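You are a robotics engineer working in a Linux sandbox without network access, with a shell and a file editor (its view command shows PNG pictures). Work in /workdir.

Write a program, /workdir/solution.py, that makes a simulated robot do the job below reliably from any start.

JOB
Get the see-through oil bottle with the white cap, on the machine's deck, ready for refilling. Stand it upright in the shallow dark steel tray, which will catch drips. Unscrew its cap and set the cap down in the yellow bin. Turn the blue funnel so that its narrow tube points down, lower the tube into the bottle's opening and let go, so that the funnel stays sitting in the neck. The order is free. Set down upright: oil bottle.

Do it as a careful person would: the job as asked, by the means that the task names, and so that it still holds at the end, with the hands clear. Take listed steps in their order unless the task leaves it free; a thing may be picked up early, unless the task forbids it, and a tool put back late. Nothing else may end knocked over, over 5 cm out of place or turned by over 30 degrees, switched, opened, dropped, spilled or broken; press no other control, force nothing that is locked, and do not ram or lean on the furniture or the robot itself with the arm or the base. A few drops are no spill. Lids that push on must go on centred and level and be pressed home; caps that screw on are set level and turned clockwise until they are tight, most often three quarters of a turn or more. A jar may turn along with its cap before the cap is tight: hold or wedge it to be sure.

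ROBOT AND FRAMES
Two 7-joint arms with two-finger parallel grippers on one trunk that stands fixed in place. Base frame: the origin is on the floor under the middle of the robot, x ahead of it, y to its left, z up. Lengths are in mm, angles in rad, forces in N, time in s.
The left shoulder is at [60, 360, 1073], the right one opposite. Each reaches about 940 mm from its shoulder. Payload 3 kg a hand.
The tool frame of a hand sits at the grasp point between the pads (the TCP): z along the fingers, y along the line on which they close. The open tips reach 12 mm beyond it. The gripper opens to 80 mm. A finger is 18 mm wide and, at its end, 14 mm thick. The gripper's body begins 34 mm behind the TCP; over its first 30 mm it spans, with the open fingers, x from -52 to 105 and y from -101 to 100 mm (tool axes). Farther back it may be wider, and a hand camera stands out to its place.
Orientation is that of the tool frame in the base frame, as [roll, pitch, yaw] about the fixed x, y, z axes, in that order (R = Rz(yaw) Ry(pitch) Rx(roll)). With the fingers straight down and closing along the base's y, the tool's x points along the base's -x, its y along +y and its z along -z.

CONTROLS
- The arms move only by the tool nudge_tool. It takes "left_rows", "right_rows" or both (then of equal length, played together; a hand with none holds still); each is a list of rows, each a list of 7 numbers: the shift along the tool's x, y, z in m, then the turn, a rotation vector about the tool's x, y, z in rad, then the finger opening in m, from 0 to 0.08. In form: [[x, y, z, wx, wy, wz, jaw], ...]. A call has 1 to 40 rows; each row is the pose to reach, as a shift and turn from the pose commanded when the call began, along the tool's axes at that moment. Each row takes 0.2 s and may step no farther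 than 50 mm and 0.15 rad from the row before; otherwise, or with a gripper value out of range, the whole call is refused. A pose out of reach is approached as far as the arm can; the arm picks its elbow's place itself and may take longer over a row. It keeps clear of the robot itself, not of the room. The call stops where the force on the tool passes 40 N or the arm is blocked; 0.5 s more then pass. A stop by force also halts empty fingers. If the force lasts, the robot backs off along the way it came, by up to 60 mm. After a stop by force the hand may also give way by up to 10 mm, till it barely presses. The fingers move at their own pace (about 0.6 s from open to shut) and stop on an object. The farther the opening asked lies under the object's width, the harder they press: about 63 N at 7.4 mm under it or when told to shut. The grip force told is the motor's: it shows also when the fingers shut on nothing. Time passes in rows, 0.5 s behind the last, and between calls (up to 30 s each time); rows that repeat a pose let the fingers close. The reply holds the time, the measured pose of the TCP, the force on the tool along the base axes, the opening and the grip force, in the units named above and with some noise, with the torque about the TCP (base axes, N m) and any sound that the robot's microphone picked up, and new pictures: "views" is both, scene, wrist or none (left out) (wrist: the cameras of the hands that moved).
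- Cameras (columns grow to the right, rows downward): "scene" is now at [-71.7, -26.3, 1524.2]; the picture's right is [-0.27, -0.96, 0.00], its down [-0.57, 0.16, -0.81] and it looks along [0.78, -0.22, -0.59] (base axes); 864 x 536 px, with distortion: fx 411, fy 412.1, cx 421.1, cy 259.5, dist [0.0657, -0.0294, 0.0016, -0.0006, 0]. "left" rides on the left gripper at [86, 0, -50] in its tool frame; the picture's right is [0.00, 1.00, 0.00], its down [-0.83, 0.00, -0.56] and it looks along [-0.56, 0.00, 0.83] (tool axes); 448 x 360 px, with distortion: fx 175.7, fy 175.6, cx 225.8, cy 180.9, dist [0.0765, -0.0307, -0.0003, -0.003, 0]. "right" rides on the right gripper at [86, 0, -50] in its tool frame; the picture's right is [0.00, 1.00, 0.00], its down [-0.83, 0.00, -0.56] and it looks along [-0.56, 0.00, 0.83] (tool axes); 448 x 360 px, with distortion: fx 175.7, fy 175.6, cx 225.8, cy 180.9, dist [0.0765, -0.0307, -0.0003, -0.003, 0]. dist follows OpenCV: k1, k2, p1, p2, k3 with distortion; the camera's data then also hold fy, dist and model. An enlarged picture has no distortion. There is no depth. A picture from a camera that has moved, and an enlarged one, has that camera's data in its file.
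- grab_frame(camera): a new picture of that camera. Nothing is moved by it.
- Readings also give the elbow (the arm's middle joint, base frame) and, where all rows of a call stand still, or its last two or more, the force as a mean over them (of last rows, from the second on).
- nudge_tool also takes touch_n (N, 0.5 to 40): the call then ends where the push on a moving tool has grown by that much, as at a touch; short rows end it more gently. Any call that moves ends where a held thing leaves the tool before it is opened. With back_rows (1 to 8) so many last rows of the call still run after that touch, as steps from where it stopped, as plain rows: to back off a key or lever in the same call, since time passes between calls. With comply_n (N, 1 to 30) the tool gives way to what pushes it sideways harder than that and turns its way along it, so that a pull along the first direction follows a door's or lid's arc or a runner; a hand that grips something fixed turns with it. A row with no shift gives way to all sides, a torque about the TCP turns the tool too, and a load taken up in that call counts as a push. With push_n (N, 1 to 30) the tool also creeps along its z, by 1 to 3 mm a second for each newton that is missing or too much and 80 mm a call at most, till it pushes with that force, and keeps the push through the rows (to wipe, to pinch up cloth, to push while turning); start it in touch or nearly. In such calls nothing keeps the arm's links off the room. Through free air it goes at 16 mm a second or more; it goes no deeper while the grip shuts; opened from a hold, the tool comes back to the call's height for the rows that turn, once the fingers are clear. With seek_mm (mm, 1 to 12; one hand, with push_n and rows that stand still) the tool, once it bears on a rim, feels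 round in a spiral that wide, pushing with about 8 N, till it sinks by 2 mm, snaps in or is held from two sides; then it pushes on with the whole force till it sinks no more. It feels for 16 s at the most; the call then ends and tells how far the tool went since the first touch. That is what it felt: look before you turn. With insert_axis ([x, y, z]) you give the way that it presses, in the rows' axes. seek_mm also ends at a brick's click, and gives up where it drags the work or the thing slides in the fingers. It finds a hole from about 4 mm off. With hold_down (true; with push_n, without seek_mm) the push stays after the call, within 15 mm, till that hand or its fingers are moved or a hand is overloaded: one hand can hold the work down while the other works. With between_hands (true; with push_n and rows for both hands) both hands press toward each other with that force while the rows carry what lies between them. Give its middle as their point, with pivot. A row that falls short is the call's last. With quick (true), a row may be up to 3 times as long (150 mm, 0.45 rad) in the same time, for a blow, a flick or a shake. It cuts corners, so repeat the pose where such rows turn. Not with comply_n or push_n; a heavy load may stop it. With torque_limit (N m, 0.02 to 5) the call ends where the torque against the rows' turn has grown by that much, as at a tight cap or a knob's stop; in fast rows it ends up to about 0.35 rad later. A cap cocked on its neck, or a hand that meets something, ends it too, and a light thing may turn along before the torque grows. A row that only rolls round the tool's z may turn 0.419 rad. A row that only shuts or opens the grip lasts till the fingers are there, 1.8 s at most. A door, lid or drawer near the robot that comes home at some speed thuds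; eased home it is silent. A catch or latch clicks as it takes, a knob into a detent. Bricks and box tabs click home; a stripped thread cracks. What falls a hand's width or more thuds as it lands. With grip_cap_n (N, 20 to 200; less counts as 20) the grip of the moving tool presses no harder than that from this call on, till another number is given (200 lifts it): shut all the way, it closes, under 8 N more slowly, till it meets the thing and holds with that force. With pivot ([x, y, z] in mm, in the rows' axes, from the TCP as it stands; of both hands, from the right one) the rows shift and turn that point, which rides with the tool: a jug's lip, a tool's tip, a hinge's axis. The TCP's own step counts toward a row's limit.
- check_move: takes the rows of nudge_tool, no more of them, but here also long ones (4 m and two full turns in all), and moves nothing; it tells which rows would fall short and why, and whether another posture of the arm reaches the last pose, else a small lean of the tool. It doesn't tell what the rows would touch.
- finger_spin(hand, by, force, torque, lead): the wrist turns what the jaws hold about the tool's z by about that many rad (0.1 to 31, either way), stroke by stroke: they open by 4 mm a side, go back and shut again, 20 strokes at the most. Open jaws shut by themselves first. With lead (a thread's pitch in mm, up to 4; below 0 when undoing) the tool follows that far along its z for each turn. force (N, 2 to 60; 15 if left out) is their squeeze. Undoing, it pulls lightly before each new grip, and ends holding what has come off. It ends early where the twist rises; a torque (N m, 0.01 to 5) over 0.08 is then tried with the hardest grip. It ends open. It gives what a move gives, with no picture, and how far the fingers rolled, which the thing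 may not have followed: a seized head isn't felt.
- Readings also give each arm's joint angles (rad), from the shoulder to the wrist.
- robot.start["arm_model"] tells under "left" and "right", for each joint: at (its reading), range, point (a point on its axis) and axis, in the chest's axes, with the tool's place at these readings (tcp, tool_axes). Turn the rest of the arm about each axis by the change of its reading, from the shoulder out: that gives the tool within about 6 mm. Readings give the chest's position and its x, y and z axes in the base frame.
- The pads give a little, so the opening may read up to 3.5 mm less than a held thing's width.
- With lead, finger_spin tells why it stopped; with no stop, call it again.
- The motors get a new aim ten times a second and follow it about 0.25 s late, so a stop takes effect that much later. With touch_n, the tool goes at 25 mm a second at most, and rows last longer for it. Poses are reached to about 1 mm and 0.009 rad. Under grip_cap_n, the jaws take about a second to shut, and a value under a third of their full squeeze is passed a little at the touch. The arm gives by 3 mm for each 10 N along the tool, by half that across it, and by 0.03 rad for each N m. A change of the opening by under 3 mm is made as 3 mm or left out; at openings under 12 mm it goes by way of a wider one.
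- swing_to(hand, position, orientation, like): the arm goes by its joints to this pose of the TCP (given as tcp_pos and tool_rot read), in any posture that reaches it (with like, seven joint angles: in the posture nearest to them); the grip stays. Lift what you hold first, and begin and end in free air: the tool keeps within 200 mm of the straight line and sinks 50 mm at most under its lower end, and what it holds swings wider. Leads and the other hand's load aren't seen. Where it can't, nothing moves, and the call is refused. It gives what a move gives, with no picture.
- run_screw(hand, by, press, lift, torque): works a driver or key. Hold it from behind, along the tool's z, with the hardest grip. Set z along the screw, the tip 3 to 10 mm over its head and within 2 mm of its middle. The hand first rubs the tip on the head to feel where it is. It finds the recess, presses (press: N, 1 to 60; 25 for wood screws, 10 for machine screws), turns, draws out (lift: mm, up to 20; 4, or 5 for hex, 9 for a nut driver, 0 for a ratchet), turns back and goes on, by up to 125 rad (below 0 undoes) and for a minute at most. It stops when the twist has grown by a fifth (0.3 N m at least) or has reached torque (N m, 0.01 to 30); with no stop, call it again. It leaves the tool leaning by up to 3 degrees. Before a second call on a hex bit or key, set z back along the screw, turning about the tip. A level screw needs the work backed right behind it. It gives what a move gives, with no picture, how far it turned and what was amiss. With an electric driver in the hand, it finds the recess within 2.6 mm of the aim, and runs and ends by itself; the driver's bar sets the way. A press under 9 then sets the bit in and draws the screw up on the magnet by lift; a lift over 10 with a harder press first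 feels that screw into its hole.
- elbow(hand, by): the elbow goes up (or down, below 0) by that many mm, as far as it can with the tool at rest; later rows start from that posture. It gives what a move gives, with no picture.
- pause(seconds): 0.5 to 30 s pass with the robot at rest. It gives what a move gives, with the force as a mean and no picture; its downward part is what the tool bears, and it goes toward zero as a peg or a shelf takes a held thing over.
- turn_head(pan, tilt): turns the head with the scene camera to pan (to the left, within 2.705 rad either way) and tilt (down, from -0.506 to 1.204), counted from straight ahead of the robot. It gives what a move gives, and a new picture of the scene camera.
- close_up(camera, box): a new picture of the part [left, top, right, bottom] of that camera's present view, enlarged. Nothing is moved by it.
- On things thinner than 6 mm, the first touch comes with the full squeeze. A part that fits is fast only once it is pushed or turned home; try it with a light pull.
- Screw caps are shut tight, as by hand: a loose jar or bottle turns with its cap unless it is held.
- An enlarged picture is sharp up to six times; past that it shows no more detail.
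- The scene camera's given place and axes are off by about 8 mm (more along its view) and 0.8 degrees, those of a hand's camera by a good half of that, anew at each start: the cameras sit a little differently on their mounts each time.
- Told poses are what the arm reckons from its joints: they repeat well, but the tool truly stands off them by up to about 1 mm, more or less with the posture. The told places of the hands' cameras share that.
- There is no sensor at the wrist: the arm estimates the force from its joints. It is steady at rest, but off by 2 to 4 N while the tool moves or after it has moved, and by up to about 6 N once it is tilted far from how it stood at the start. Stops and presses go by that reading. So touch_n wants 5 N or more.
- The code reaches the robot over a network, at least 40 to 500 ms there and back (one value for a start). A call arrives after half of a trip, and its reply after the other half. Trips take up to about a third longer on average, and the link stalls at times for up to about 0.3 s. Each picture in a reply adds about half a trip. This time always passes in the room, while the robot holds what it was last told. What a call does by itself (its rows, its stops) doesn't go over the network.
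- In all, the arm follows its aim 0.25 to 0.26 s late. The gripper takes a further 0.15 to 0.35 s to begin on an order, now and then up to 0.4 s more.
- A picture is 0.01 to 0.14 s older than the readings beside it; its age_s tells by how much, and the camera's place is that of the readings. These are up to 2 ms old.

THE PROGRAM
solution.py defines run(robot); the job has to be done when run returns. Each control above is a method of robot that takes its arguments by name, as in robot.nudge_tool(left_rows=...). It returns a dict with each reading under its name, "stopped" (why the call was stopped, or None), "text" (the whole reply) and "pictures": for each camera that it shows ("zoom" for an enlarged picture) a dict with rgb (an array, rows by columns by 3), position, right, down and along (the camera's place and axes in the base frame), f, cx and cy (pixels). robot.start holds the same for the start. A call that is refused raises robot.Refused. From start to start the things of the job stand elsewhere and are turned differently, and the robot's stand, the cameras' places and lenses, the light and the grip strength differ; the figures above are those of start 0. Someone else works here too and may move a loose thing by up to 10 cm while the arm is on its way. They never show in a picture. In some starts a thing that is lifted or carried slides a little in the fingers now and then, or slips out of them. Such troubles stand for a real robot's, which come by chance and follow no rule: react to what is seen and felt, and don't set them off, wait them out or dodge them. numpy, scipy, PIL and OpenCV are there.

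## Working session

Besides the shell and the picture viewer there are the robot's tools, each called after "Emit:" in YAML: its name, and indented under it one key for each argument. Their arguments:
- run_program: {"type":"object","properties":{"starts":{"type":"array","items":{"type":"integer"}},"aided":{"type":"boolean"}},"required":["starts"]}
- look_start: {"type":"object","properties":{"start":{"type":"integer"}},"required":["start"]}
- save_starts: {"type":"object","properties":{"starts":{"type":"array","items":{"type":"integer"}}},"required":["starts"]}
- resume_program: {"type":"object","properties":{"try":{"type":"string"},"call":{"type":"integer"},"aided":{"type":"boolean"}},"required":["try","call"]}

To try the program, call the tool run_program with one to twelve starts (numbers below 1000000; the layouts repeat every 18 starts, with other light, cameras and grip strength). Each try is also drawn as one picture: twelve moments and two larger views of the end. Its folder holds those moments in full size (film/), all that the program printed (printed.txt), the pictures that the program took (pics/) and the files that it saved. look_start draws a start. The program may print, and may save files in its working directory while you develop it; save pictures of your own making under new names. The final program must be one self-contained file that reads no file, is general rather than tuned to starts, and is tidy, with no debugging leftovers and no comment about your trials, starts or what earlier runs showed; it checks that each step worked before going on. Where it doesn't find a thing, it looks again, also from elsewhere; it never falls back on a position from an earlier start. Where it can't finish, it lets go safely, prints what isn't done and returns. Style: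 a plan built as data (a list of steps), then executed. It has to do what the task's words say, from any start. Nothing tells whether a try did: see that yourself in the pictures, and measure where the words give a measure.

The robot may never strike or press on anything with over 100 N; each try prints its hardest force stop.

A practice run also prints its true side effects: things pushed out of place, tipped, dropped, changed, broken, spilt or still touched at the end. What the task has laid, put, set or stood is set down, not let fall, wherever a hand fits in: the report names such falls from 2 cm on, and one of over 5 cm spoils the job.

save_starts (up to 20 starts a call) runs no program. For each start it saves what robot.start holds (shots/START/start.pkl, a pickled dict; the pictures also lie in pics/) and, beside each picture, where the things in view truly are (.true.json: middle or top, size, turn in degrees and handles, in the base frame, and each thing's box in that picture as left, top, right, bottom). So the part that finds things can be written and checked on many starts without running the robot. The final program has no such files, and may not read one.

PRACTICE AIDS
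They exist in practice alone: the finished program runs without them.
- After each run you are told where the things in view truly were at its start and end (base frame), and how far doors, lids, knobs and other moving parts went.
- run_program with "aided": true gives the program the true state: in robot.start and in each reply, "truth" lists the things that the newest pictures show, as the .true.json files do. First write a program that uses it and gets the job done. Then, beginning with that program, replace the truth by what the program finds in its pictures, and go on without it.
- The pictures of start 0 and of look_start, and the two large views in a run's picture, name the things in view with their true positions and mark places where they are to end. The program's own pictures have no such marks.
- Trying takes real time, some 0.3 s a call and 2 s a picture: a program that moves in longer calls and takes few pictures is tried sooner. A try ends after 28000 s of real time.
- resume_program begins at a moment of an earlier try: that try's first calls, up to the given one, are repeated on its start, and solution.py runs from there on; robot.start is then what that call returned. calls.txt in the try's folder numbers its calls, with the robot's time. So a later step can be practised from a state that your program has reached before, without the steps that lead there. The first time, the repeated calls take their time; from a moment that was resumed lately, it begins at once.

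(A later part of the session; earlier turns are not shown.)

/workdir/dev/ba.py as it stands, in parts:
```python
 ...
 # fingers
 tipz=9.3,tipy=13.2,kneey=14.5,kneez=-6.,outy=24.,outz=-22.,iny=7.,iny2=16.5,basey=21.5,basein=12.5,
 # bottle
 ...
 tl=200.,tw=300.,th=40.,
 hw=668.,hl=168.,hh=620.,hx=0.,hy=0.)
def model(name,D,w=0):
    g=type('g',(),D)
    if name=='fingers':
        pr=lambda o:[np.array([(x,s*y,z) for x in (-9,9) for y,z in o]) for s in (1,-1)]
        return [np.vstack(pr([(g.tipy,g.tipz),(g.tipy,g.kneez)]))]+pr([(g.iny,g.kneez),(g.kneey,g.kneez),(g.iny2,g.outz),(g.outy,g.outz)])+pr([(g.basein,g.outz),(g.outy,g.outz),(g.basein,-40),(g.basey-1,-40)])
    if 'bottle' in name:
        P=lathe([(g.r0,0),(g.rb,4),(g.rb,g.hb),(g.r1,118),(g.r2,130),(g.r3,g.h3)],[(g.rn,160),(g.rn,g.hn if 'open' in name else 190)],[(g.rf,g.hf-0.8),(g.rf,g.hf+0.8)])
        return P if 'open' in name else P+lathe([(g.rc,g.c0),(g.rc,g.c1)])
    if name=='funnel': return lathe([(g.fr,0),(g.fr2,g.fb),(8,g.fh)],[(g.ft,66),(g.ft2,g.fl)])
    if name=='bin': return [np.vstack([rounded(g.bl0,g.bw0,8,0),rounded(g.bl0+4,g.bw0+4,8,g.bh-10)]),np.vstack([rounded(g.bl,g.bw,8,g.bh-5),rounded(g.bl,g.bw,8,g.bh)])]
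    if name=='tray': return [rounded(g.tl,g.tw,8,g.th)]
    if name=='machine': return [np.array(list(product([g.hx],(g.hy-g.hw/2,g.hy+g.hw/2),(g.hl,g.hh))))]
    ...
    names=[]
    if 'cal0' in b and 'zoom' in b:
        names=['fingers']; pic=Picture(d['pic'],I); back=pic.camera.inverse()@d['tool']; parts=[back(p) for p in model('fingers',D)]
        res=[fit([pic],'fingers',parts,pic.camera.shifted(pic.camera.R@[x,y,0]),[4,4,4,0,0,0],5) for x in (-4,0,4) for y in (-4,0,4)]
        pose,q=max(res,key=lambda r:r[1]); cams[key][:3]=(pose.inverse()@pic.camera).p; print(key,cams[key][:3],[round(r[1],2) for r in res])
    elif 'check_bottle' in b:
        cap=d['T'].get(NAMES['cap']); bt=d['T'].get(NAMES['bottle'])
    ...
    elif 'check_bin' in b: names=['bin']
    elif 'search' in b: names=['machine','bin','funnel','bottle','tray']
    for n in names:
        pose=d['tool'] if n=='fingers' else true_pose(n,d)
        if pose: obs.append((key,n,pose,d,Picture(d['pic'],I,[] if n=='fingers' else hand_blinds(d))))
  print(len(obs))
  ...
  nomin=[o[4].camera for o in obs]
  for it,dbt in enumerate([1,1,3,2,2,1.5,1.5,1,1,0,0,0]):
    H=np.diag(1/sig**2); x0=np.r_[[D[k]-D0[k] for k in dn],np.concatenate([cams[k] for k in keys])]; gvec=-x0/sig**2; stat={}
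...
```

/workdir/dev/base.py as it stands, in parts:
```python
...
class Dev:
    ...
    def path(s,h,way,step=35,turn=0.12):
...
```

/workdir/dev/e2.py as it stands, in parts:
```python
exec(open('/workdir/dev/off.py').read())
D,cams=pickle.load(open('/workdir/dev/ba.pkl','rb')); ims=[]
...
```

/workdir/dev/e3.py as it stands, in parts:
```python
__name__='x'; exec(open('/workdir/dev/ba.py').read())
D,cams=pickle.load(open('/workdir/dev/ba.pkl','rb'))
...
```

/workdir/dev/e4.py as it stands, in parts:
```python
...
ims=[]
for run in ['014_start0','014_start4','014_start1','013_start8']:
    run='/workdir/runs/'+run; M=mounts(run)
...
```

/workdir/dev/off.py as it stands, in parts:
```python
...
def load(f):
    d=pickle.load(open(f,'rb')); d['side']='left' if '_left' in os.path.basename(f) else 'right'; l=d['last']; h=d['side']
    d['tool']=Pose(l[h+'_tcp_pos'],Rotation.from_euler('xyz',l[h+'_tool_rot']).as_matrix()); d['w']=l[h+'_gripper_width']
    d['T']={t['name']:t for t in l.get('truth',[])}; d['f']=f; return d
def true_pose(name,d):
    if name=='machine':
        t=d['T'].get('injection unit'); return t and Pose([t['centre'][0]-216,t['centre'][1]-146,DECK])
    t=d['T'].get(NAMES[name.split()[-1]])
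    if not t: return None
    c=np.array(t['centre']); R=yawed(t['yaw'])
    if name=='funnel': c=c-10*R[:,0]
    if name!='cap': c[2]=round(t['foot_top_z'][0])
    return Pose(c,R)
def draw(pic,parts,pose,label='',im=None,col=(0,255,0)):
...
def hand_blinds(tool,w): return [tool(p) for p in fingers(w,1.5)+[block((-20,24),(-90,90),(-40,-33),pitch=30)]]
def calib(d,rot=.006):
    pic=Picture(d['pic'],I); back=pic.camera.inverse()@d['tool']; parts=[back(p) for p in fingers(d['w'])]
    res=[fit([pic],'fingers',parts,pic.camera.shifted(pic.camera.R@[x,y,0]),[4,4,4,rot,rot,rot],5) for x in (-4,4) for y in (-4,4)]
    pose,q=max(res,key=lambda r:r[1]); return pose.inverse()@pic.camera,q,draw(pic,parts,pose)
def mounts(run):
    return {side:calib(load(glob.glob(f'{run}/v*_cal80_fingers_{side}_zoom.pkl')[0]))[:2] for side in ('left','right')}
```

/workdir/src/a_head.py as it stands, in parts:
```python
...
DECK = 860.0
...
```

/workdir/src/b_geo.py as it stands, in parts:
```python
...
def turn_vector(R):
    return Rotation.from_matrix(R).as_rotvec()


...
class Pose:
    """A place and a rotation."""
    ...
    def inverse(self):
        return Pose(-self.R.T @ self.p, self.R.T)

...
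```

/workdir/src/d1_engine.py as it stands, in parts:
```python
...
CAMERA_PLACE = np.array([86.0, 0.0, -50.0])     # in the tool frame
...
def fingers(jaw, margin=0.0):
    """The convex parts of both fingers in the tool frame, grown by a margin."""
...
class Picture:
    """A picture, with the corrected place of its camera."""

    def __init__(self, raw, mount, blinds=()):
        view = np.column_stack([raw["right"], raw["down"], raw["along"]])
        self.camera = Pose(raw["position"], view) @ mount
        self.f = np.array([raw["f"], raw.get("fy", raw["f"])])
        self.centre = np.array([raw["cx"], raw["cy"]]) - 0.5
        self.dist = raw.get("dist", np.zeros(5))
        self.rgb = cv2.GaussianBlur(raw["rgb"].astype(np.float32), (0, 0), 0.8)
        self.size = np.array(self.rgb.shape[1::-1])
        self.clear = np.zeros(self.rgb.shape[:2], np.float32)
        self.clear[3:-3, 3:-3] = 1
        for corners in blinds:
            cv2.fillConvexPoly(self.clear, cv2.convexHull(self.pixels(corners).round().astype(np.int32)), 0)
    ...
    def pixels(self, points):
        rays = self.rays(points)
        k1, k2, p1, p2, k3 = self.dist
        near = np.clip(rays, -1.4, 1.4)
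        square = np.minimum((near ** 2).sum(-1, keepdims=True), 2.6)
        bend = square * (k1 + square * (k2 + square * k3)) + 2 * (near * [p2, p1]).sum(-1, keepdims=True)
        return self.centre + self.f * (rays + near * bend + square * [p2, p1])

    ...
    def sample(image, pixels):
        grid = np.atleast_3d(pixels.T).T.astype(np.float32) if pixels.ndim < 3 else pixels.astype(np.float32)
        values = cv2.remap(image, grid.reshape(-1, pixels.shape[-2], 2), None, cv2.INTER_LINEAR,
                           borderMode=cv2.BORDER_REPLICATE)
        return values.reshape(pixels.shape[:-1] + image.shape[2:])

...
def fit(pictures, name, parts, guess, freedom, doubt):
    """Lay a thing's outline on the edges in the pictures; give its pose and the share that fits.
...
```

View /workdir/pics/m1.png

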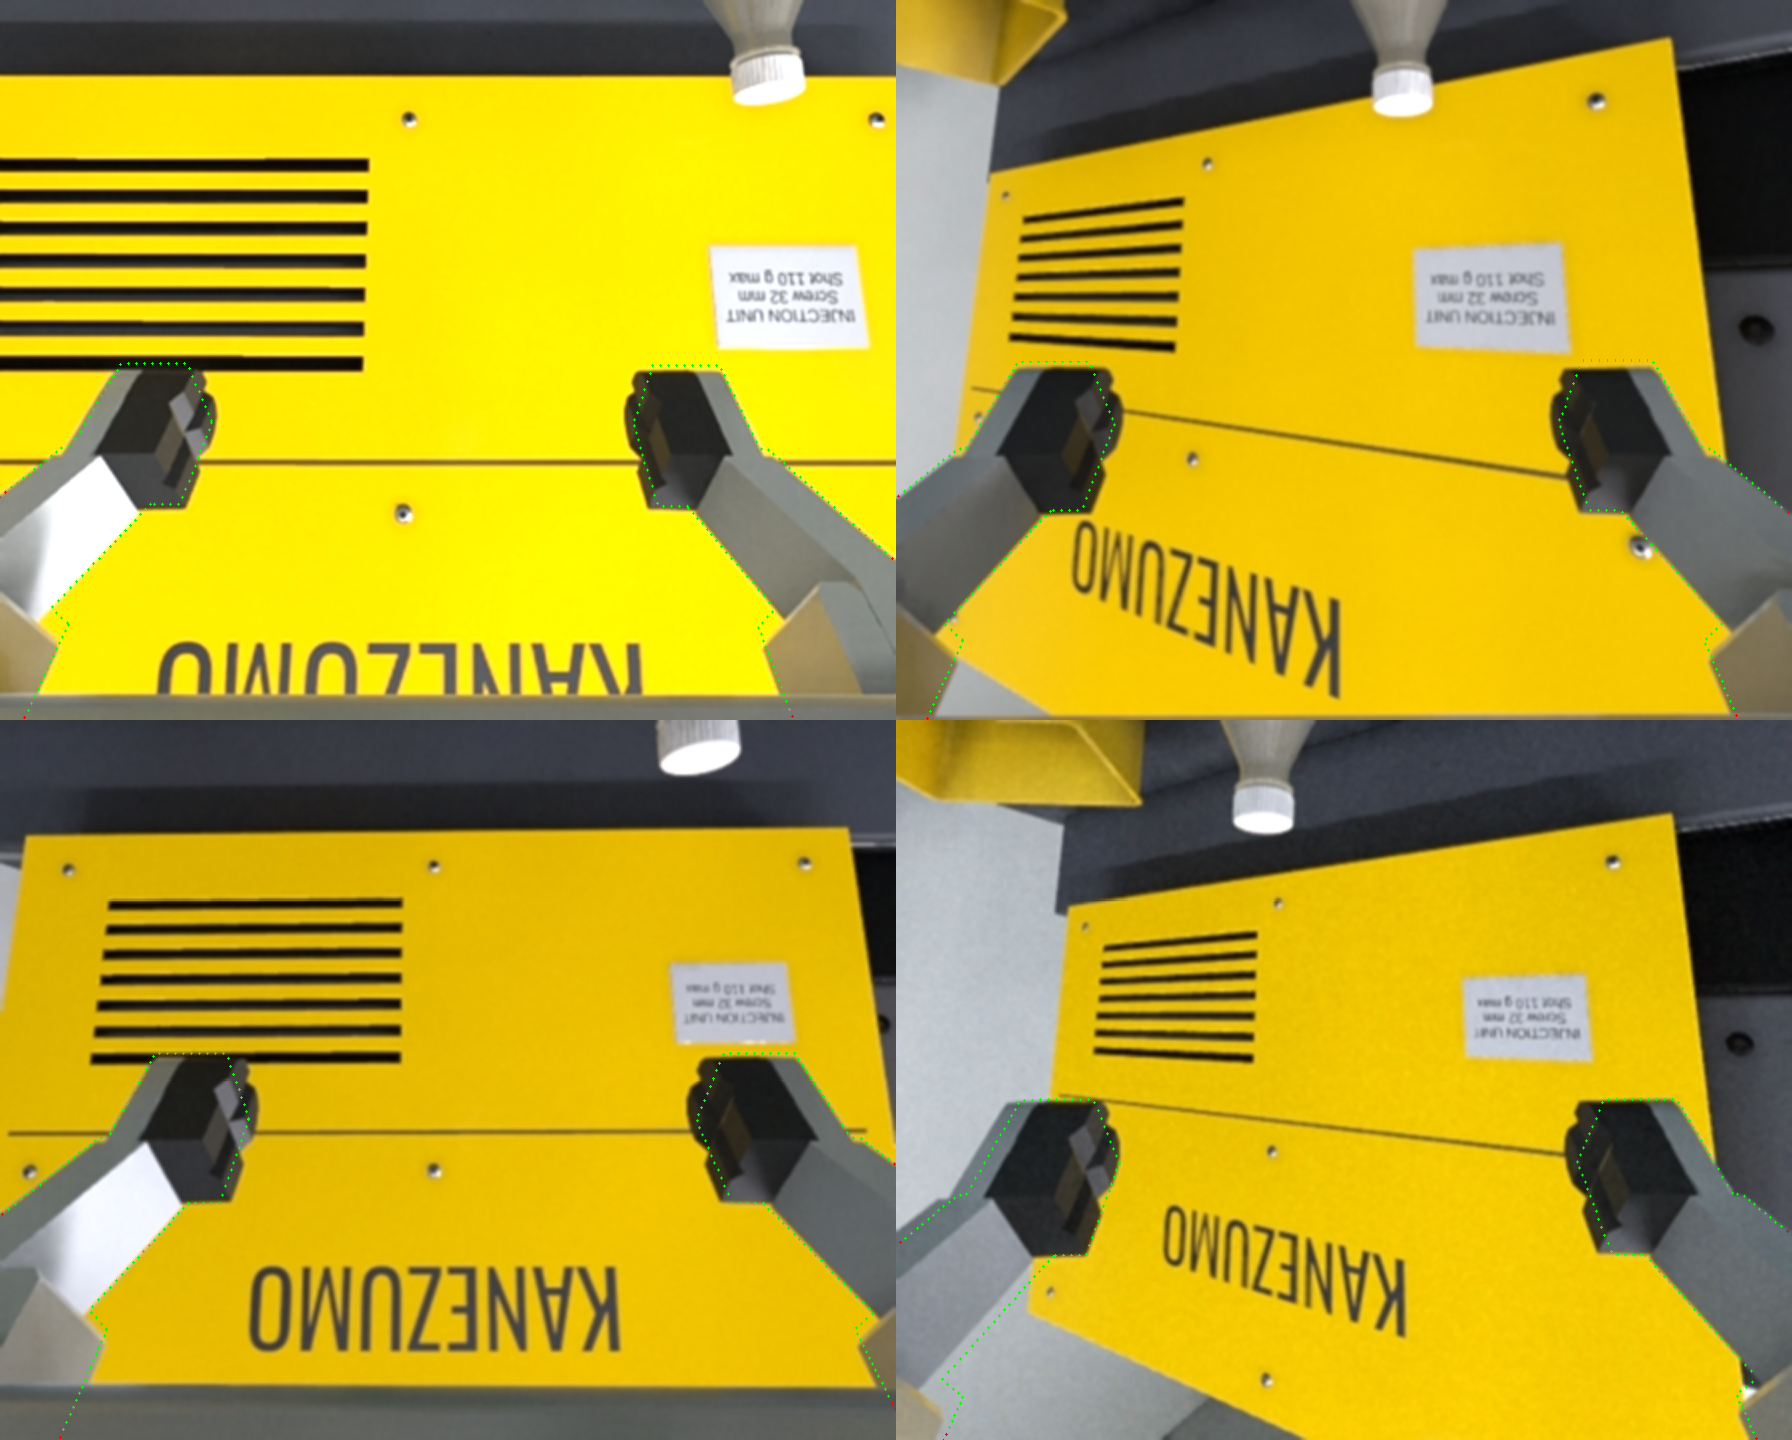

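```bash
cd /workdir; cat > dev/e5.py <<'EOF'
exec(open('/workdir/dev/off.py').read())
rows=[]
for run,side in [('014_start0','left'),('014_start4','left'),('013_start8','left'),('014_start0','right')]:
    col=[]
    for pat in (f'cal80_fingers_{side}',f'cal0_fingers_{side}',f'check_bottle_{side}'):
        d=load(sorted(glob.glob(f'/workdir/runs/{run}/v*_{pat}.pkl'))[0]); pic=Picture(d['pic'],I)
        Y,Z=np.meshgrid(np.arange(-64,64,1/7),np.arange(16,-16,-1/7)); P=np.stack([Y*0+9,Y,Z],-1)
        im=np.clip(pic.sample(pic.rgb,pic.pixels(d['tool'](P)))*1.4,0,255).astype(np.uint8)[:,:,::-1].copy()
        for y in range(-60,61,10): cv2.line(im,(7*(y+64),0),(7*(y+64),300),(255,0,0) if y else (0,0,255),1)
        cv2.putText(im,f'{run} {pat} {d["w"]}',(5,15),0,.5,(0,255,0)); col.append(im)
    rows.append(np.vstack(col))
cv2.imwrite('/workdir/pics/m1.png',np.vstack([np.hstack(rows[:2]),np.hstack(rows[2:])]))
EOF
python3 dev/e5.py
```

```text
(no output)
```

View /workdir/pics/m1.png

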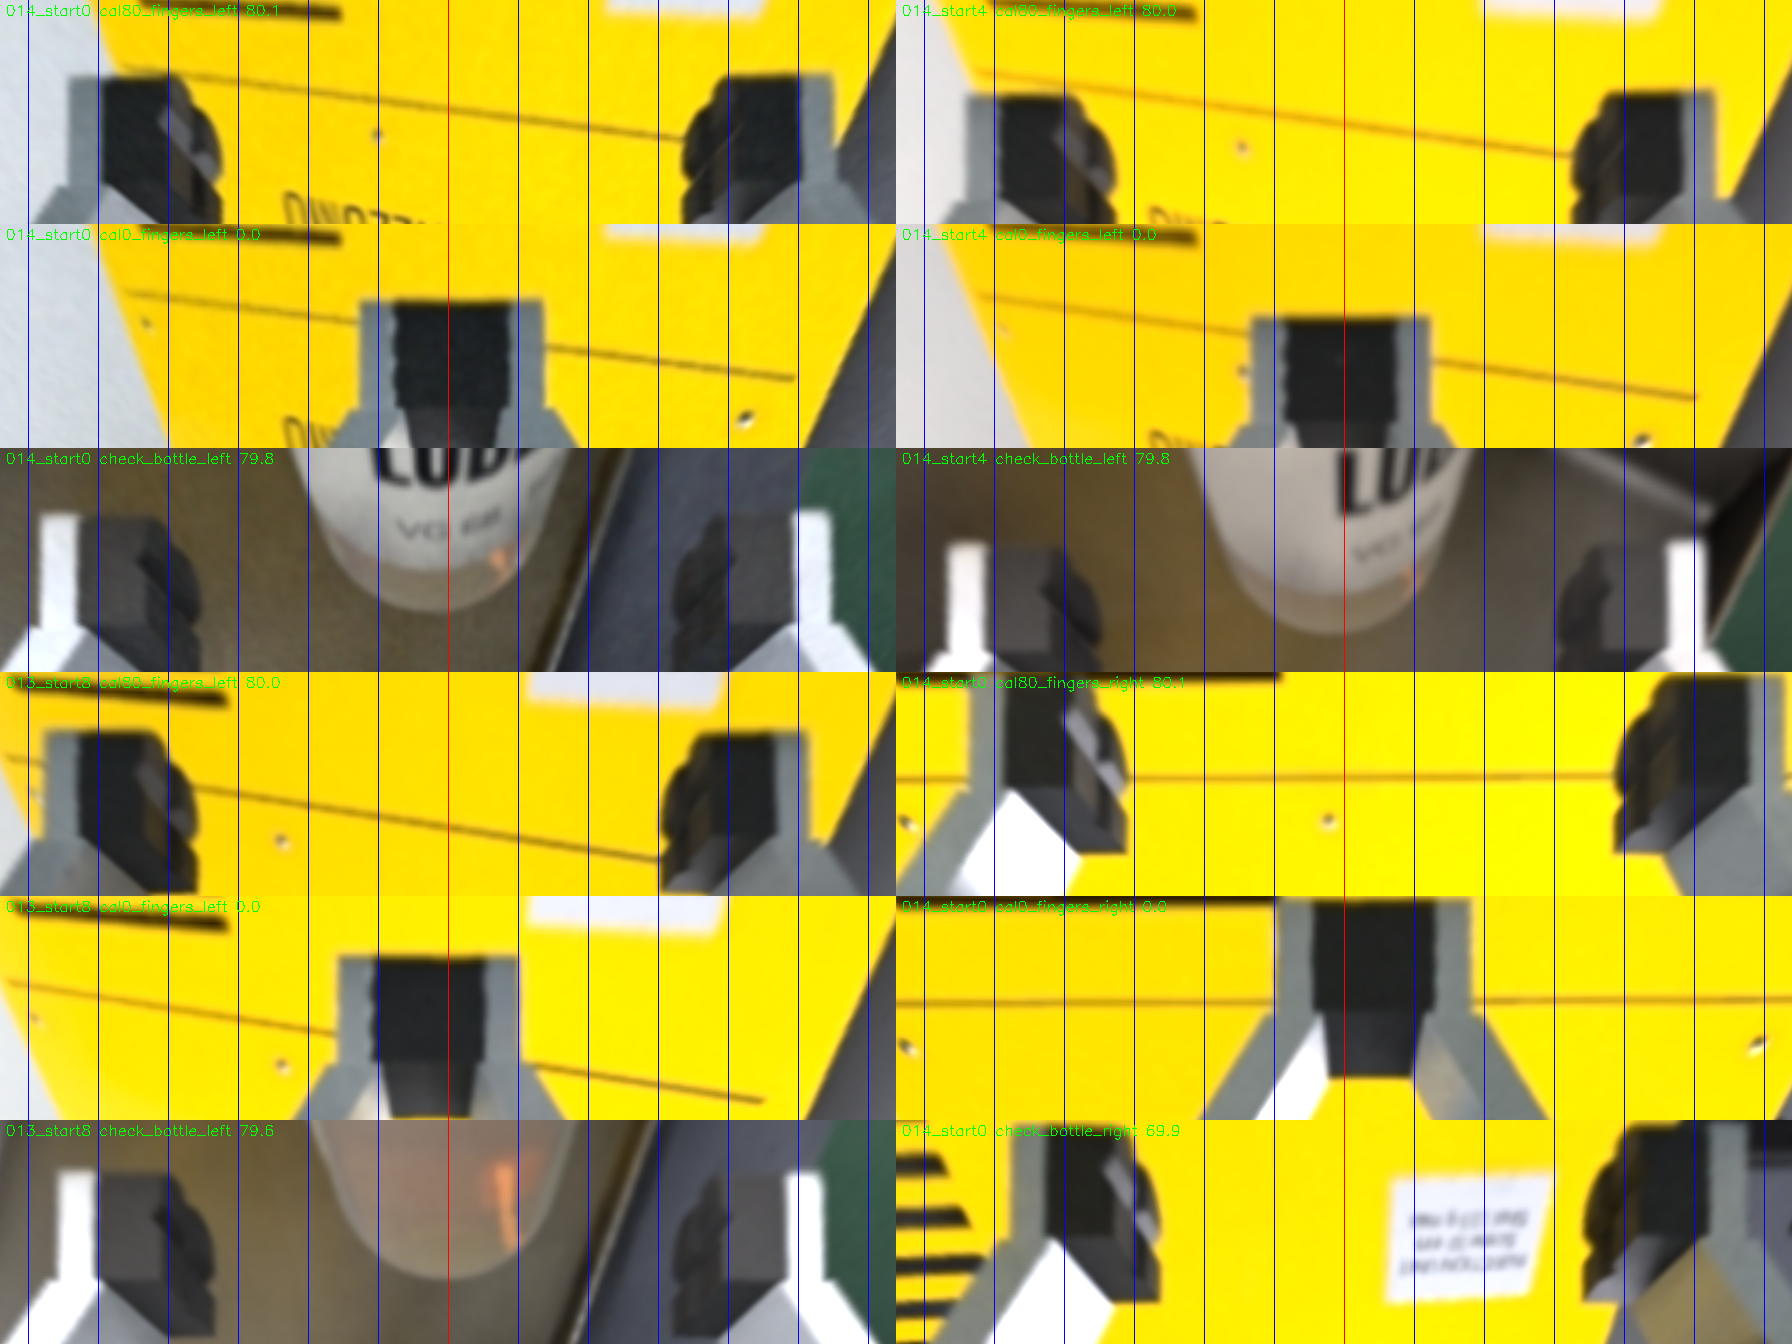

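```bash
cd /workdir; cat > dev/e6.py <<'EOF'
exec(open('/workdir/dev/off.py').read())
for run,side in [('014_start0','left'),('014_start4','left'),('014_start0','right')]:
    for f in sorted(glob.glob(f'/workdir/runs/{run}/v*_{side}.pkl')):
        d=load(f); pic=Picture(d['pic'],I); r=d['tool'].inverse()@pic.camera
        print(run,os.path.basename(f),r.p,np.degrees(turn_vector(r.R)),d['pic']['f'],d['pic']['cx'],d['pic']['cy'])
ims=[]
for pat in ('cal80_fingers_left','search_tray_left','check_tray_left','check_bottle_left'):
    d=load(sorted(glob.glob(f'/workdir/runs/014_start0/v*_{pat}.pkl'))[0]); im=cv2.resize(d['pic']['rgb'][200:,:,::-1],None,fx=3,fy=3)
    for x in range(0,1344,60): cv2.line(im,(x,0),(x,600),(255,0,0),1)
    ims.append(im[60:360])
cv2.imwrite('/workdir/pics/m1.png',np.vstack(ims))
EOF
python3 dev/e6.py
```

```text
014_start0 v016_search_machine_left.pkl [ 84.64   0.99 -49.95] [-26.8  -26.71  87.02] 175.7 225.8 180.9
014_start0 v018_cal80_fingers_left.pkl [ 84.8    0.8  -49.96] [-26.79 -26.68  87.02] 175.7 225.8 180.9
014_start0 v021_cal0_fingers_left.pkl [ 84.72   0.8  -50.03] [-26.79 -26.68  87.01] 175.7 225.8 180.9
014_start0 v025_search_tray_left.pkl [ 84.82  -0.38 -51.11] [-26.79 -26.84  87.08] 175.7 225.8 180.9
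014_start0 v038_check_tray_left.pkl [ 84.19  -0.03 -50.34] [-26.84 -26.78  86.97] 175.7 225.8 180.9
014_start0 v046_check_bottle_left.pkl [ 87.03  -1.23 -50.15] [-26.78 -26.8   87.08] 175.7 225.8 180.9
014_start0 v084_check_bottle_left.pkl [ 86.73  -1.8  -50.11] [-26.82 -26.71  87.06] 175.7 225.8 180.9
014_start0 v107_held_funnel_left.pkl [ 85.21  -1.15 -50.13] [-26.8  -26.85  87.03] 175.7 225.8 180.9
014_start4 v016_search_machine_left.pkl [ 86.38   1.48 -51.22] [-26.69 -26.84  87.04] 175.7 225.8 180.9
014_start4 v018_cal80_fingers_left.pkl [ 86.2    1.56 -51.47] [-26.69 -26.81  87.05] 175.7 225.8 180.9
014_start4 v021_cal0_fingers_left.pkl [ 86.24   1.6  -51.51] [-26.73 -26.78  87.06] 175.7 225.8 180.9
014_start4 v025_search_tray_left.pkl [ 86.09   1.63 -51.08] [-26.76 -26.8   87.15] 175.7 225.8 180.9
014_start4 v038_check_tray_left.pkl [ 86.17   1.83 -51.19] [-26.7  -26.79  87.06] 175.7 225.8 180.9
014_start4 v046_check_bottle_left.pkl [ 86.34  -0.59 -52.21] [-26.8  -26.74  87.08] 175.7 225.8 180.9
014_start4 v090_check_bottle_left.pkl [ 86.64  -0.64 -52.3 ] [-26.82 -26.76  87.06] 175.7 225.8 180.9
014_start4 v113_held_funnel_left.pkl [ 86.44   0.07 -52.46] [-26.73 -26.77  87.1 ] 175.7 225.8 180.9
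014_start0 v003_search_bottle_right.pkl [ 85.93   0.26 -49.12] [-26.76 -26.74  87.01] 175.7 225.8 180.9
014_start0 v004_search_machine_right.pkl [ 86.29   0.16 -49.39] [-26.81 -26.8   87.01] 175.7 225.8 180.9
014_start0 v006_search_machine_right.pkl [ 86.15   0.53 -49.6 ] [-26.79 -26.86  87.06] 175.7 225.8 180.9
014_start0 v008_cal80_fingers_right.pkl [ 86.71   0.03 -49.89] [-26.76 -26.81  87.05] 175.7 225.8 180.9
014_start0 v011_cal0_fingers_right.pkl [ 86.71   0.03 -49.89] [-26.76 -26.81  87.05] 175.7 225.8 180.9
014_start0 v028_search_bottle_right.pkl [ 85.89   0.37 -49.74] [-26.78 -26.87  86.99] 175.7 225.8 180.9
014_start0 v030_check_bottle_right.pkl [ 86.01   0.2  -49.76] [-26.74 -26.71  87.08] 175.7 225.8 180.9
014_start0 v033_check_bottle_right.pkl [ 86.57  -0.02 -50.15] [-26.82 -26.7   87.  ] 175.7 225.8 180.9
014_start0 v043_check_bottle_right.pkl [ 86.56   0.17 -49.56] [-26.81 -26.73  87.03] 175.7 225.8 180.9
014_start0 v050_check_bottle_right.pkl [ 86.62   0.22 -49.62] [-26.81 -26.74  87.03] 175.7 225.8 180.9
014_start0 v088_check_bin_right.pkl [ 86.06   0.06 -49.65] [-26.74 -26.82  86.99] 175.7 225.8 180.9
014_start0 v095_check_funnel_right.pkl [ 86.58  -0.13 -50.05] [-26.81 -26.74  87.07] 175.7 225.8 180.9
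014_start0 v098_check_funnel_right.pkl [ 86.35   0.16 -50.05] [-26.75 -26.78  87.02] 175.7 225.8 180.9
014_start0 v104_held_funnel_right.pkl [ 85.19  -0.16 -49.01] [-26.88 -26.88  87.08] 175.7 225.8 180.9
```

View /workdir/pics/m1.png

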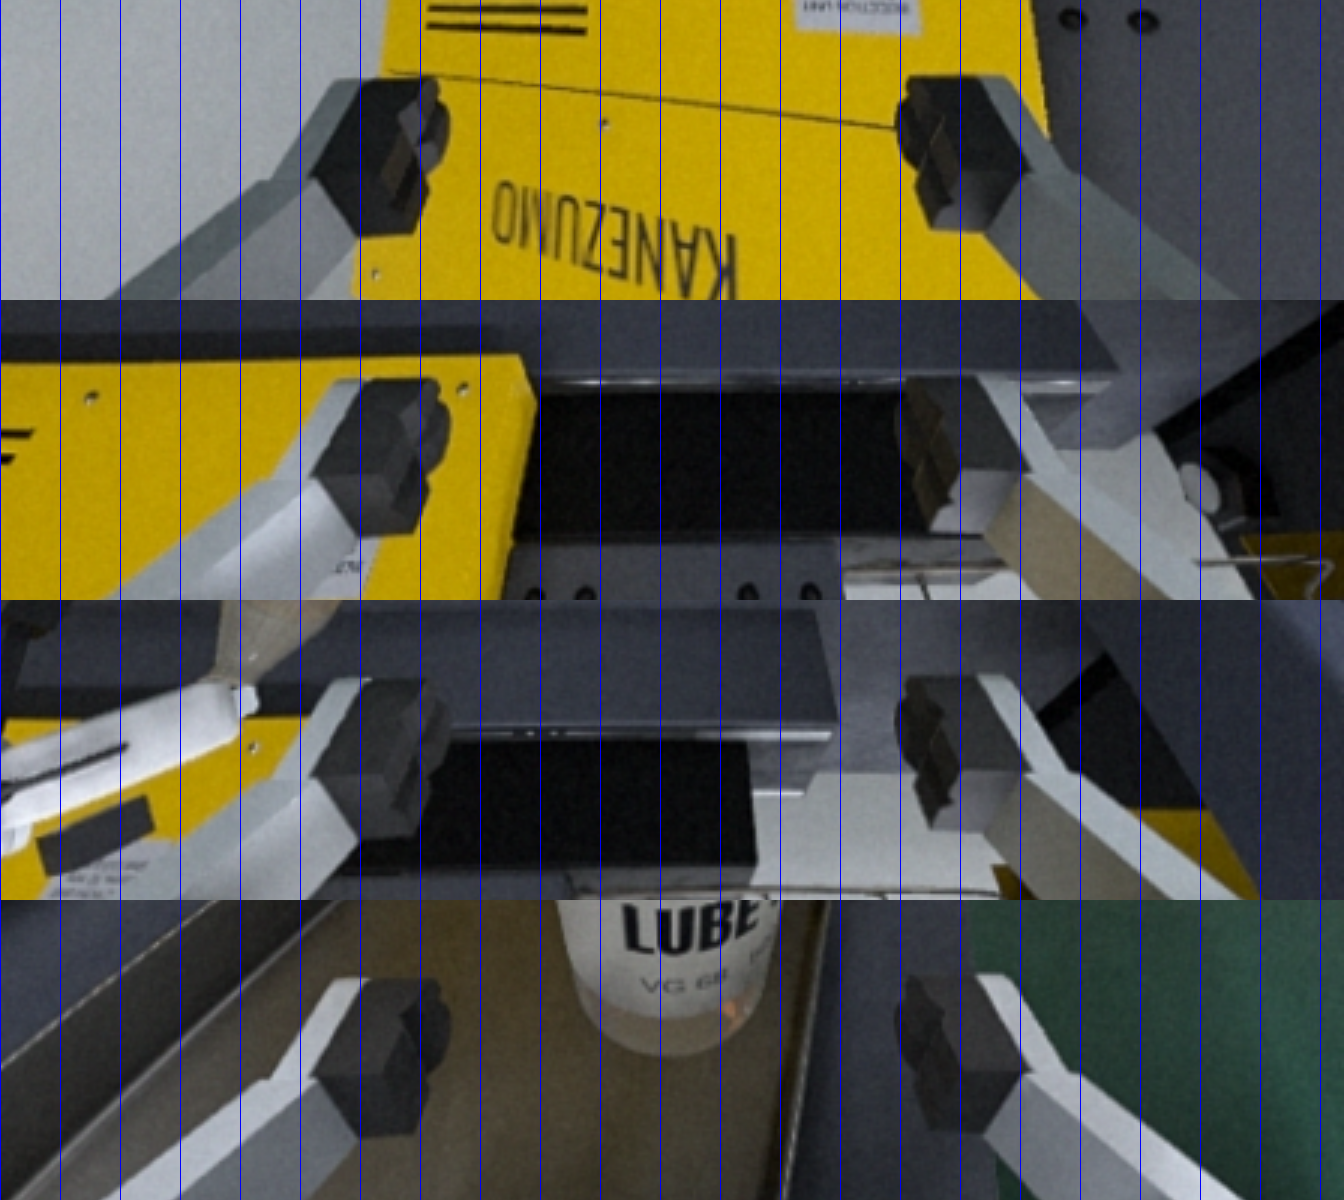

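```bash
cd /workdir; python3 - <<'EOF'
import pickle,numpy as np
a=pickle.load(open('runs/014_start0/v030_check_bottle_right.pkl','rb'))['pic']; b=pickle.load(open('runs/014_start0/v031_check_bottle_right_zoom.pkl','rb'))['pic']
for p in (a,b): print({k:v for k,v in p.items() if k!='rgb'},p['rgb'].shape)
s=open('src/d1_engine.py').read()
s=s.replace('''    """A picture, with the corrected place of its camera."""

    def __init__(self, raw, mount, blinds=()):
        view = np.column_stack([raw["right"], raw["down"], raw["along"]])
        self.camera = Pose(raw["position"], view) @ mount
''','''    """A picture and its camera's pose. Blinds are convex things that block the view."""

    def __init__(self, raw, camera, blinds=()):
        self.camera = camera
''')
open('src/d1_engine.py','w').write(s)
s=open('dev/off.py').read()
s=s[:s.index("def calib(")]+'''
def nominal(d):
    p=d['pic']; return Pose(CAMERA_PLACE,d['tool'].R.T@np.column_stack([p['right'],p['down'],p['along']]))
a_=math.radians(34); NOM=Pose(CAMERA_PLACE,np.array([[0,1,0],[-math.cos(a_),0,-math.sin(a_)],[-math.sin(a_),0,math.cos(a_)]]).T)
def calib(d,rot=.006):
    pic=Picture(d['pic'],I); parts=[NOM.inverse()(p) for p in fingers(d['w'])]
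    res=[fit([pic],'fingers',parts,Pose([x,y,0]),[4,4,4,rot,rot,rot],5) for x in (-4,4) for y in (-4,4)]
    pose,q=max(res,key=lambda r:r[1]); return NOM@pose.inverse(),q,draw(pic,parts,pose)
def mounts(run,tag='cal0'):
    return {side:calib(load(glob.glob(f'{run}/v*_{tag}_fingers_{side}_zoom.pkl')[0]))[:2] for side in ('left','right')}
'''
open('dev/off.py','w').write(s)
s=open('dev/ba.py').read()
a=s.index("    if name=='fingers':"); b=s.index("    if 'bottle' in name:")
s=s[:a]+'''    if name=='fingers':
        pr=lambda o,X:[np.array([(x,s*(y+w/2),z) for x in X for y,z in o]) for s in (1,-1)]
        pin=g.pin if w>5 else -3
        return pr([(g.tipy,g.tipz),(g.tipy,g.kneez),(pin,g.tipz),(pin,g.kneez)],(g.x0,g.x1))+pr([(g.iny,g.kneez),(g.kneey,g.kneez),(g.iny2,g.outz),(g.outy,g.outz)],(g.x0,g.x1))+pr([(g.basein,g.outz),(g.outy,g.outz),(g.basein,-40),(g.basey-1,-40)],(g.x0,g.x1))
'''+s[b:]
s=s.replace(" tipz=9.3,"," x0=-9.,x1=9.,pin=0.5,tipz=9.3,")
a=s.index("    if 'cal0' in b and 'zoom' in b:"); b=s.index("    elif 'check_bottle' in b:")
s=s[:a]+"""    if 'cal0' in b and 'zoom' in b:
        names=['fingers']; cams[key][:3]=(NOM.inverse()@calib(d,0)[0]).p
    elif 'cal80' in b and 'zoom' in b: names=['fingers']
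"""+s[b:]
s=s.replace("Picture(d['pic'],I,[]","Picture(d['pic'],d['tool']@NOM,[]").replace("[1,1,3,2,2,1.5,1.5,1,1,0,0,0]","[1.5,1.5,3,2,2,1.5,1.5,1,1,1,0.5,0,0,0]")
s=s.replace("        W=w/(1","        w=w*(3 if n=='fingers' else 1)\n        W=w/(1").replace("names=['machine','bin','funnel','bottle','tray']","names=['machine','bin','funnel','bottle','tray']")
open('dev/ba.py','w').write(s)
s=open('dev/off.py').read()
s=s.replace("t=d['T'].get('injection unit'); return t and Pose([t['centre'][0]-216,t['centre'][1]-146,DECK])","x,y={'8':(958,-330),'0':(1058,-330),'1':(958,-380),'2':(1008,-330),'3':(958,-380),'4':(1008,-330),'5':(1008,-330)}[os.path.dirname(d['f'])[-1]]; return Pose([x,y,DECK])")
open('dev/off.py','w').write(s)
s=open('dev/ba.py').read()
s=s.replace("hw=668.,hl=168.,hh=620.","hw=679.,hl=169.5,hh=635.")
open('dev/ba.py','w').write(s)
EOF
python3 -c "
exec(open('/workdir/dev/off.py').read())
d=load('/workdir/runs/014_start0/v030_check_bottle_right.pkl'); print(np.degrees(turn_vector(NOM.R.T@nominal(d).R)))"
time python3 dev/ba.py
```

```text
{'position': array([ 721.2, -227.4, 1085.5]), 'right': array([-0.1909,  0.9816, -0.004 ]), 'down': array([0.1858, 0.0401, 0.9817]), 'along': array([ 0.9639,  0.1866, -0.1901]), 'f': 175.7, 'cx': 225.8, 'cy': 180.9, 'fy': 175.6, 'dist': array([ 0.0765, -0.0307, -0.0003, -0.003 ,  0.    ]), 'model': 'radial', 'age_s': 0.034} (360, 448, 3)
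{'position': array([ 721.1, -227.4, 1085.5]), 'right': array([-0.1908,  0.9816, -0.0039]), 'down': array([0.1859, 0.04  , 0.9817]), 'along': array([ 0.9639,  0.1866, -0.1901]), 'f': 477.2, 'cx': 225.3, 'cy': 257.8, 'age_s': 0.037} (358, 448, 3)
[-0.12  0.02 -0.01]
338
0 {'fingers': 0.17}
1 {'fingers': 0.67}Traceback (most recent call last):
  File "/workdir/dev/ba.py", line 72, in <module>
    parts=model(n,D,d['w']); A,B,S,N=outline_idx(pic,parts,pose)
  File "/workdir/dev/ba.py", line 24, in model
    if name=='bin': return [np.vstack([rounded(g.bl0,g.bw0,8,0),rounded(g.bl0+4,g.bw0+4,8,g.bh-10)]),np.vstack([rounded(g.bl,g.bw,8,g.bh-5),rounded(g.bl,g.bw,8,g.bh)])]
                                       ~~~~~~~^^^^^^^^^^^^^^^^^
TypeError: rounded() takes 3 positional arguments but 4 were given

real	0m15.517s
user	0m7.074s
sys	0m9.388s
```

```bash
cd /workdir; sed -i 's/rounded(\([^,]*,[^,]*\),8,/rounded(\1,/g' dev/ba.py; python3 - <<'EOF'
exec(open('/workdir/dev/off.py').read())
for k in range(0,18,2):
    s=pickle.load(open(f'/workdir/shots/{k}/start.pkl','rb'))
    for h in ('left','right'):
        tool=Pose(s[h+'_tcp_pos'],Rotation.from_euler('xyz',s[h+'_tool_rot']).as_matrix()); p=s['pictures'][h]
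        r=tool.inverse()@Pose(p['position'],np.column_stack([p['right'],p['down'],p['along']])); print(k,h,r.p,np.degrees(turn_vector(NOM.R.T@r.R)),p['f'],p['cx'],p['cy'],p['rgb'].shape)
EOF
time python3 dev/ba.py
```

```text
0 left [ 84.8   -0.06 -51.  ] [-0.19 -0.02 -0.02] 175.7 225.8 180.9 (360, 448, 3)
0 right [ 86.     0.23 -49.7 ] [-0.2  -0.01  0.01] 175.7 225.8 180.9 (360, 448, 3)
2 left [ 84.7   -0.17 -50.9 ] [-0.17  0.12 -0.02] 175.7 225.8 180.9 (360, 448, 3)
2 right [ 86.1    0.26 -49.9 ] [-0.18  0.06  0.01] 175.7 225.8 180.9 (360, 448, 3)
4 left [ 86.1    1.86 -51.2 ] [-0.23 -0.08 -0.03] 175.7 225.8 180.9 (360, 448, 3)
4 right [ 86.6    0.27 -49.9 ] [-0.18 -0.08 -0.  ] 175.7 225.8 180.9 (360, 448, 3)
6 left [ 84.6    1.12 -50.2 ] [-0.27  0.01 -0.03] 175.7 225.8 180.9 (360, 448, 3)
6 right [ 86.5    0.17 -49.8 ] [-0.23 -0.02 -0.12] 175.7 225.8 180.9 (360, 448, 3)
8 left [ 87.1   -0.94 -51.07] [-0.26  0.04  0.11] 175.7 225.8 180.9 (360, 448, 3)
8 right [ 86.1   -0.27 -49.87] [-0.28 -0.03  0.1 ] 175.7 225.8 180.9 (360, 448, 3)
10 left [ 85.8    1.12 -50.7 ] [-0.26  0.01  0.06] 175.7 225.8 180.9 (360, 448, 3)
10 right [ 86.2    0.03 -50.1 ] [-0.29 -0.04  0.03] 175.7 225.8 180.9 (360, 448, 3)
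12 left [ 86.2    1.37 -50.9 ] [-0.16 -0.08 -0.03] 175.7 225.8 180.9 (360, 448, 3)
12 right [ 86.4    0.32 -50.1 ] [-0.19 -0.04  0.01] 175.7 225.8 180.9 (360, 448, 3)
14 left [ 85.6    1.11 -50.9 ] [-0.17 -0.02  0.09] 175.7 225.8 180.9 (360, 448, 3)
14 right [ 86.3   -0.08 -50.1 ] [-0.17 -0.    0.06] 175.7 225.8 180.9 (360, 448, 3)
16 left [ 84.7   -1.27 -50.9 ] [-0.21 -0.09 -0.01] 175.7 225.8 180.9 (360, 448, 3)
16 right [ 85.8    0.02 -49.77] [-0.2  -0.06  0.05] 175.7 225.8 180.9 (360, 448, 3)
338
0 {'fingers': 0.17}
1 {'fingers': 0.67}
2 {'machine': 0.69, 'bin': 0.61, 'funnel': 0.63, 'bottle': 0.63, 'tray': 0.44, 'fingers': 0.74, 'open bottle': 0.47}
3 {'machine': 0.87, 'bin': 0.8, 'funnel': 0.72, 'bottle': 0.8, 'tray': 0.79, 'fingers': 0.71, 'open bottle': 0.74}
4 {'machine': 0.87, 'bin': 0.81, 'funnel': 0.72, 'bottle': 0.81, 'tray': 0.83, 'fingers': 0.74, 'open bottle': 0.77}
5 {'machine': 0.87, 'bin': 0.82, 'funnel': 0.72, 'bottle': 0.82, 'tray': 0.86, 'fingers': 0.75, 'open bottle': 0.78}
6 {'machine': 0.87, 'bin': 0.82, 'funnel': 0.72, 'bottle': 0.82, 'tray': 0.86, 'fingers': 0.76, 'open bottle': 0.79}
7 {'machine': 0.87, 'bin': 0.83, 'funnel': 0.72, 'bottle': 0.82, 'tray': 0.85, 'fingers': 0.77, 'open bottle': 0.79}
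8 {'machine': 0.87, 'bin': 0.83, 'funnel': 0.72, 'bottle': 0.82, 'tray': 0.85, 'fingers': 0.77, 'open bottle': 0.79}
9 {'machine': 0.87, 'bin': 0.82, 'funnel': 0.72, 'bottle': 0.82, 'tray': 0.84, 'fingers': 0.77, 'open bottle': 0.79}
10 {'machine': 0.87, 'bin': 0.82, 'funnel': 0.72, 'bottle': 0.82, 'tray': 0.84, 'fingers': 0.78, 'open bottle': 0.78}
11 {'machine': 0.87, 'bin': 0.82, 'funnel': 0.72, 'bottle': 0.82, 'tray': 0.83, 'fingers': 0.77, 'open bottle': 0.78}
12 {'machine': 0.87, 'bin': 0.82, 'funnel': 0.72, 'bottle': 0.83, 'tray': 0.83, 'fingers': 0.77, 'open bottle': 0.79}
13 {'machine': 0.87, 'bin': 0.82, 'funnel': 0.72, 'bottle': 0.83, 'tray': 0.83, 'fingers': 0.76, 'open bottle': 0.79}
{'x0': -6.4, 'x1': 11.0, 'pin': -0.7, 'tipz': 7.6, 'tipy': 12.8, 'kneey': 13.9, 'kneez': -6.9, 'outy': 25.1, 'outz': -25.0, 'iny': 6.4, 'iny2': 15.9, 'basey': 19.6, 'basein': 9.6, 'r0': 31.8, 'rb': 36.4, 'hb': 106.3, 'r1': 35.7, 'r2': 31.1, 'r3': 13.4, 'h3': 170.0, 'rn': 14.0, 'rf': 17.1, 'hf': 181.5, 'hn': 197.9, 'rc': 17.2, 'c0': 186.0, 'c1': 201.5, 'fr': 56.8, 'fb': 6.7, 'fr2': 57.8, 'fh': 73.4, 'ft': 8.6, 'ft2': 6.0, 'fl': 125.2, 'bl': 205.5, 'bw': 165.8, 'bh': 101.8, 'bl0': 196.5, 'bw0': 159.4, 'tl': 197.7, 'tw': 297.8, 'th': 37.3, 'hw': 682.7, 'hl': 169.0, 'hh': 642.3, 'hx': 2.8, 'hy': 0.5}
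('013_start8', 'right') [ 5.87 -2.4  -3.49] [-0.23 -0.15  0.02]
('013_start8', 'left') [1.48 0.45 0.59] [0.17 0.19 0.18]
('014_start0', 'right') [-2.59  4.59  0.94] [-0.39 -0.77  0.34]
('014_start0', 'left') [ 0.17 -0.59  4.47] [0.04 0.42 0.26]
('014_start1', 'right') [-0.26  0.28  2.39] [-0.74  0.29 -0.1 ]
('014_start1', 'left') [-0.44  1.91 -0.2 ] [-0.91  0.02 -0.28]
('014_start2', 'right') [2.43 1.87 5.34] [-0.53  0.46 -0.12]
('014_start2', 'left') [ 5.53 -0.41 -6.96] [-0.25 -0.14  0.29]
('014_start3', 'right') [-0.15  2.75 -6.47] [-0.28  0.34 -0.35]
('014_start3', 'left') [ 2.59 -1.56 -5.42] [-0.05  0.29 -0.2 ]
('014_start4', 'right') [4.09 2.03 6.56] [-1.01  0.33  0.2 ]
('014_start4', 'left') [ 3.01 -3.35  3.39] [-0.45 -0.16  0.61]
('014_start5', 'right') [ 0.15 -1.05  0.01] [-0.08 -0.53  0.04]
('014_start5', 'left') [ 0.14  2.33 -0.81] [-0.33  0.24 -0.05]
mean [ 1.57  0.49  0.02 -0.36  0.06  0.06] [2.36 2.13 4.16 0.33 0.35 0.26]
real	1m17.513s
user	2m21.448s
sys	0m4.158s
```

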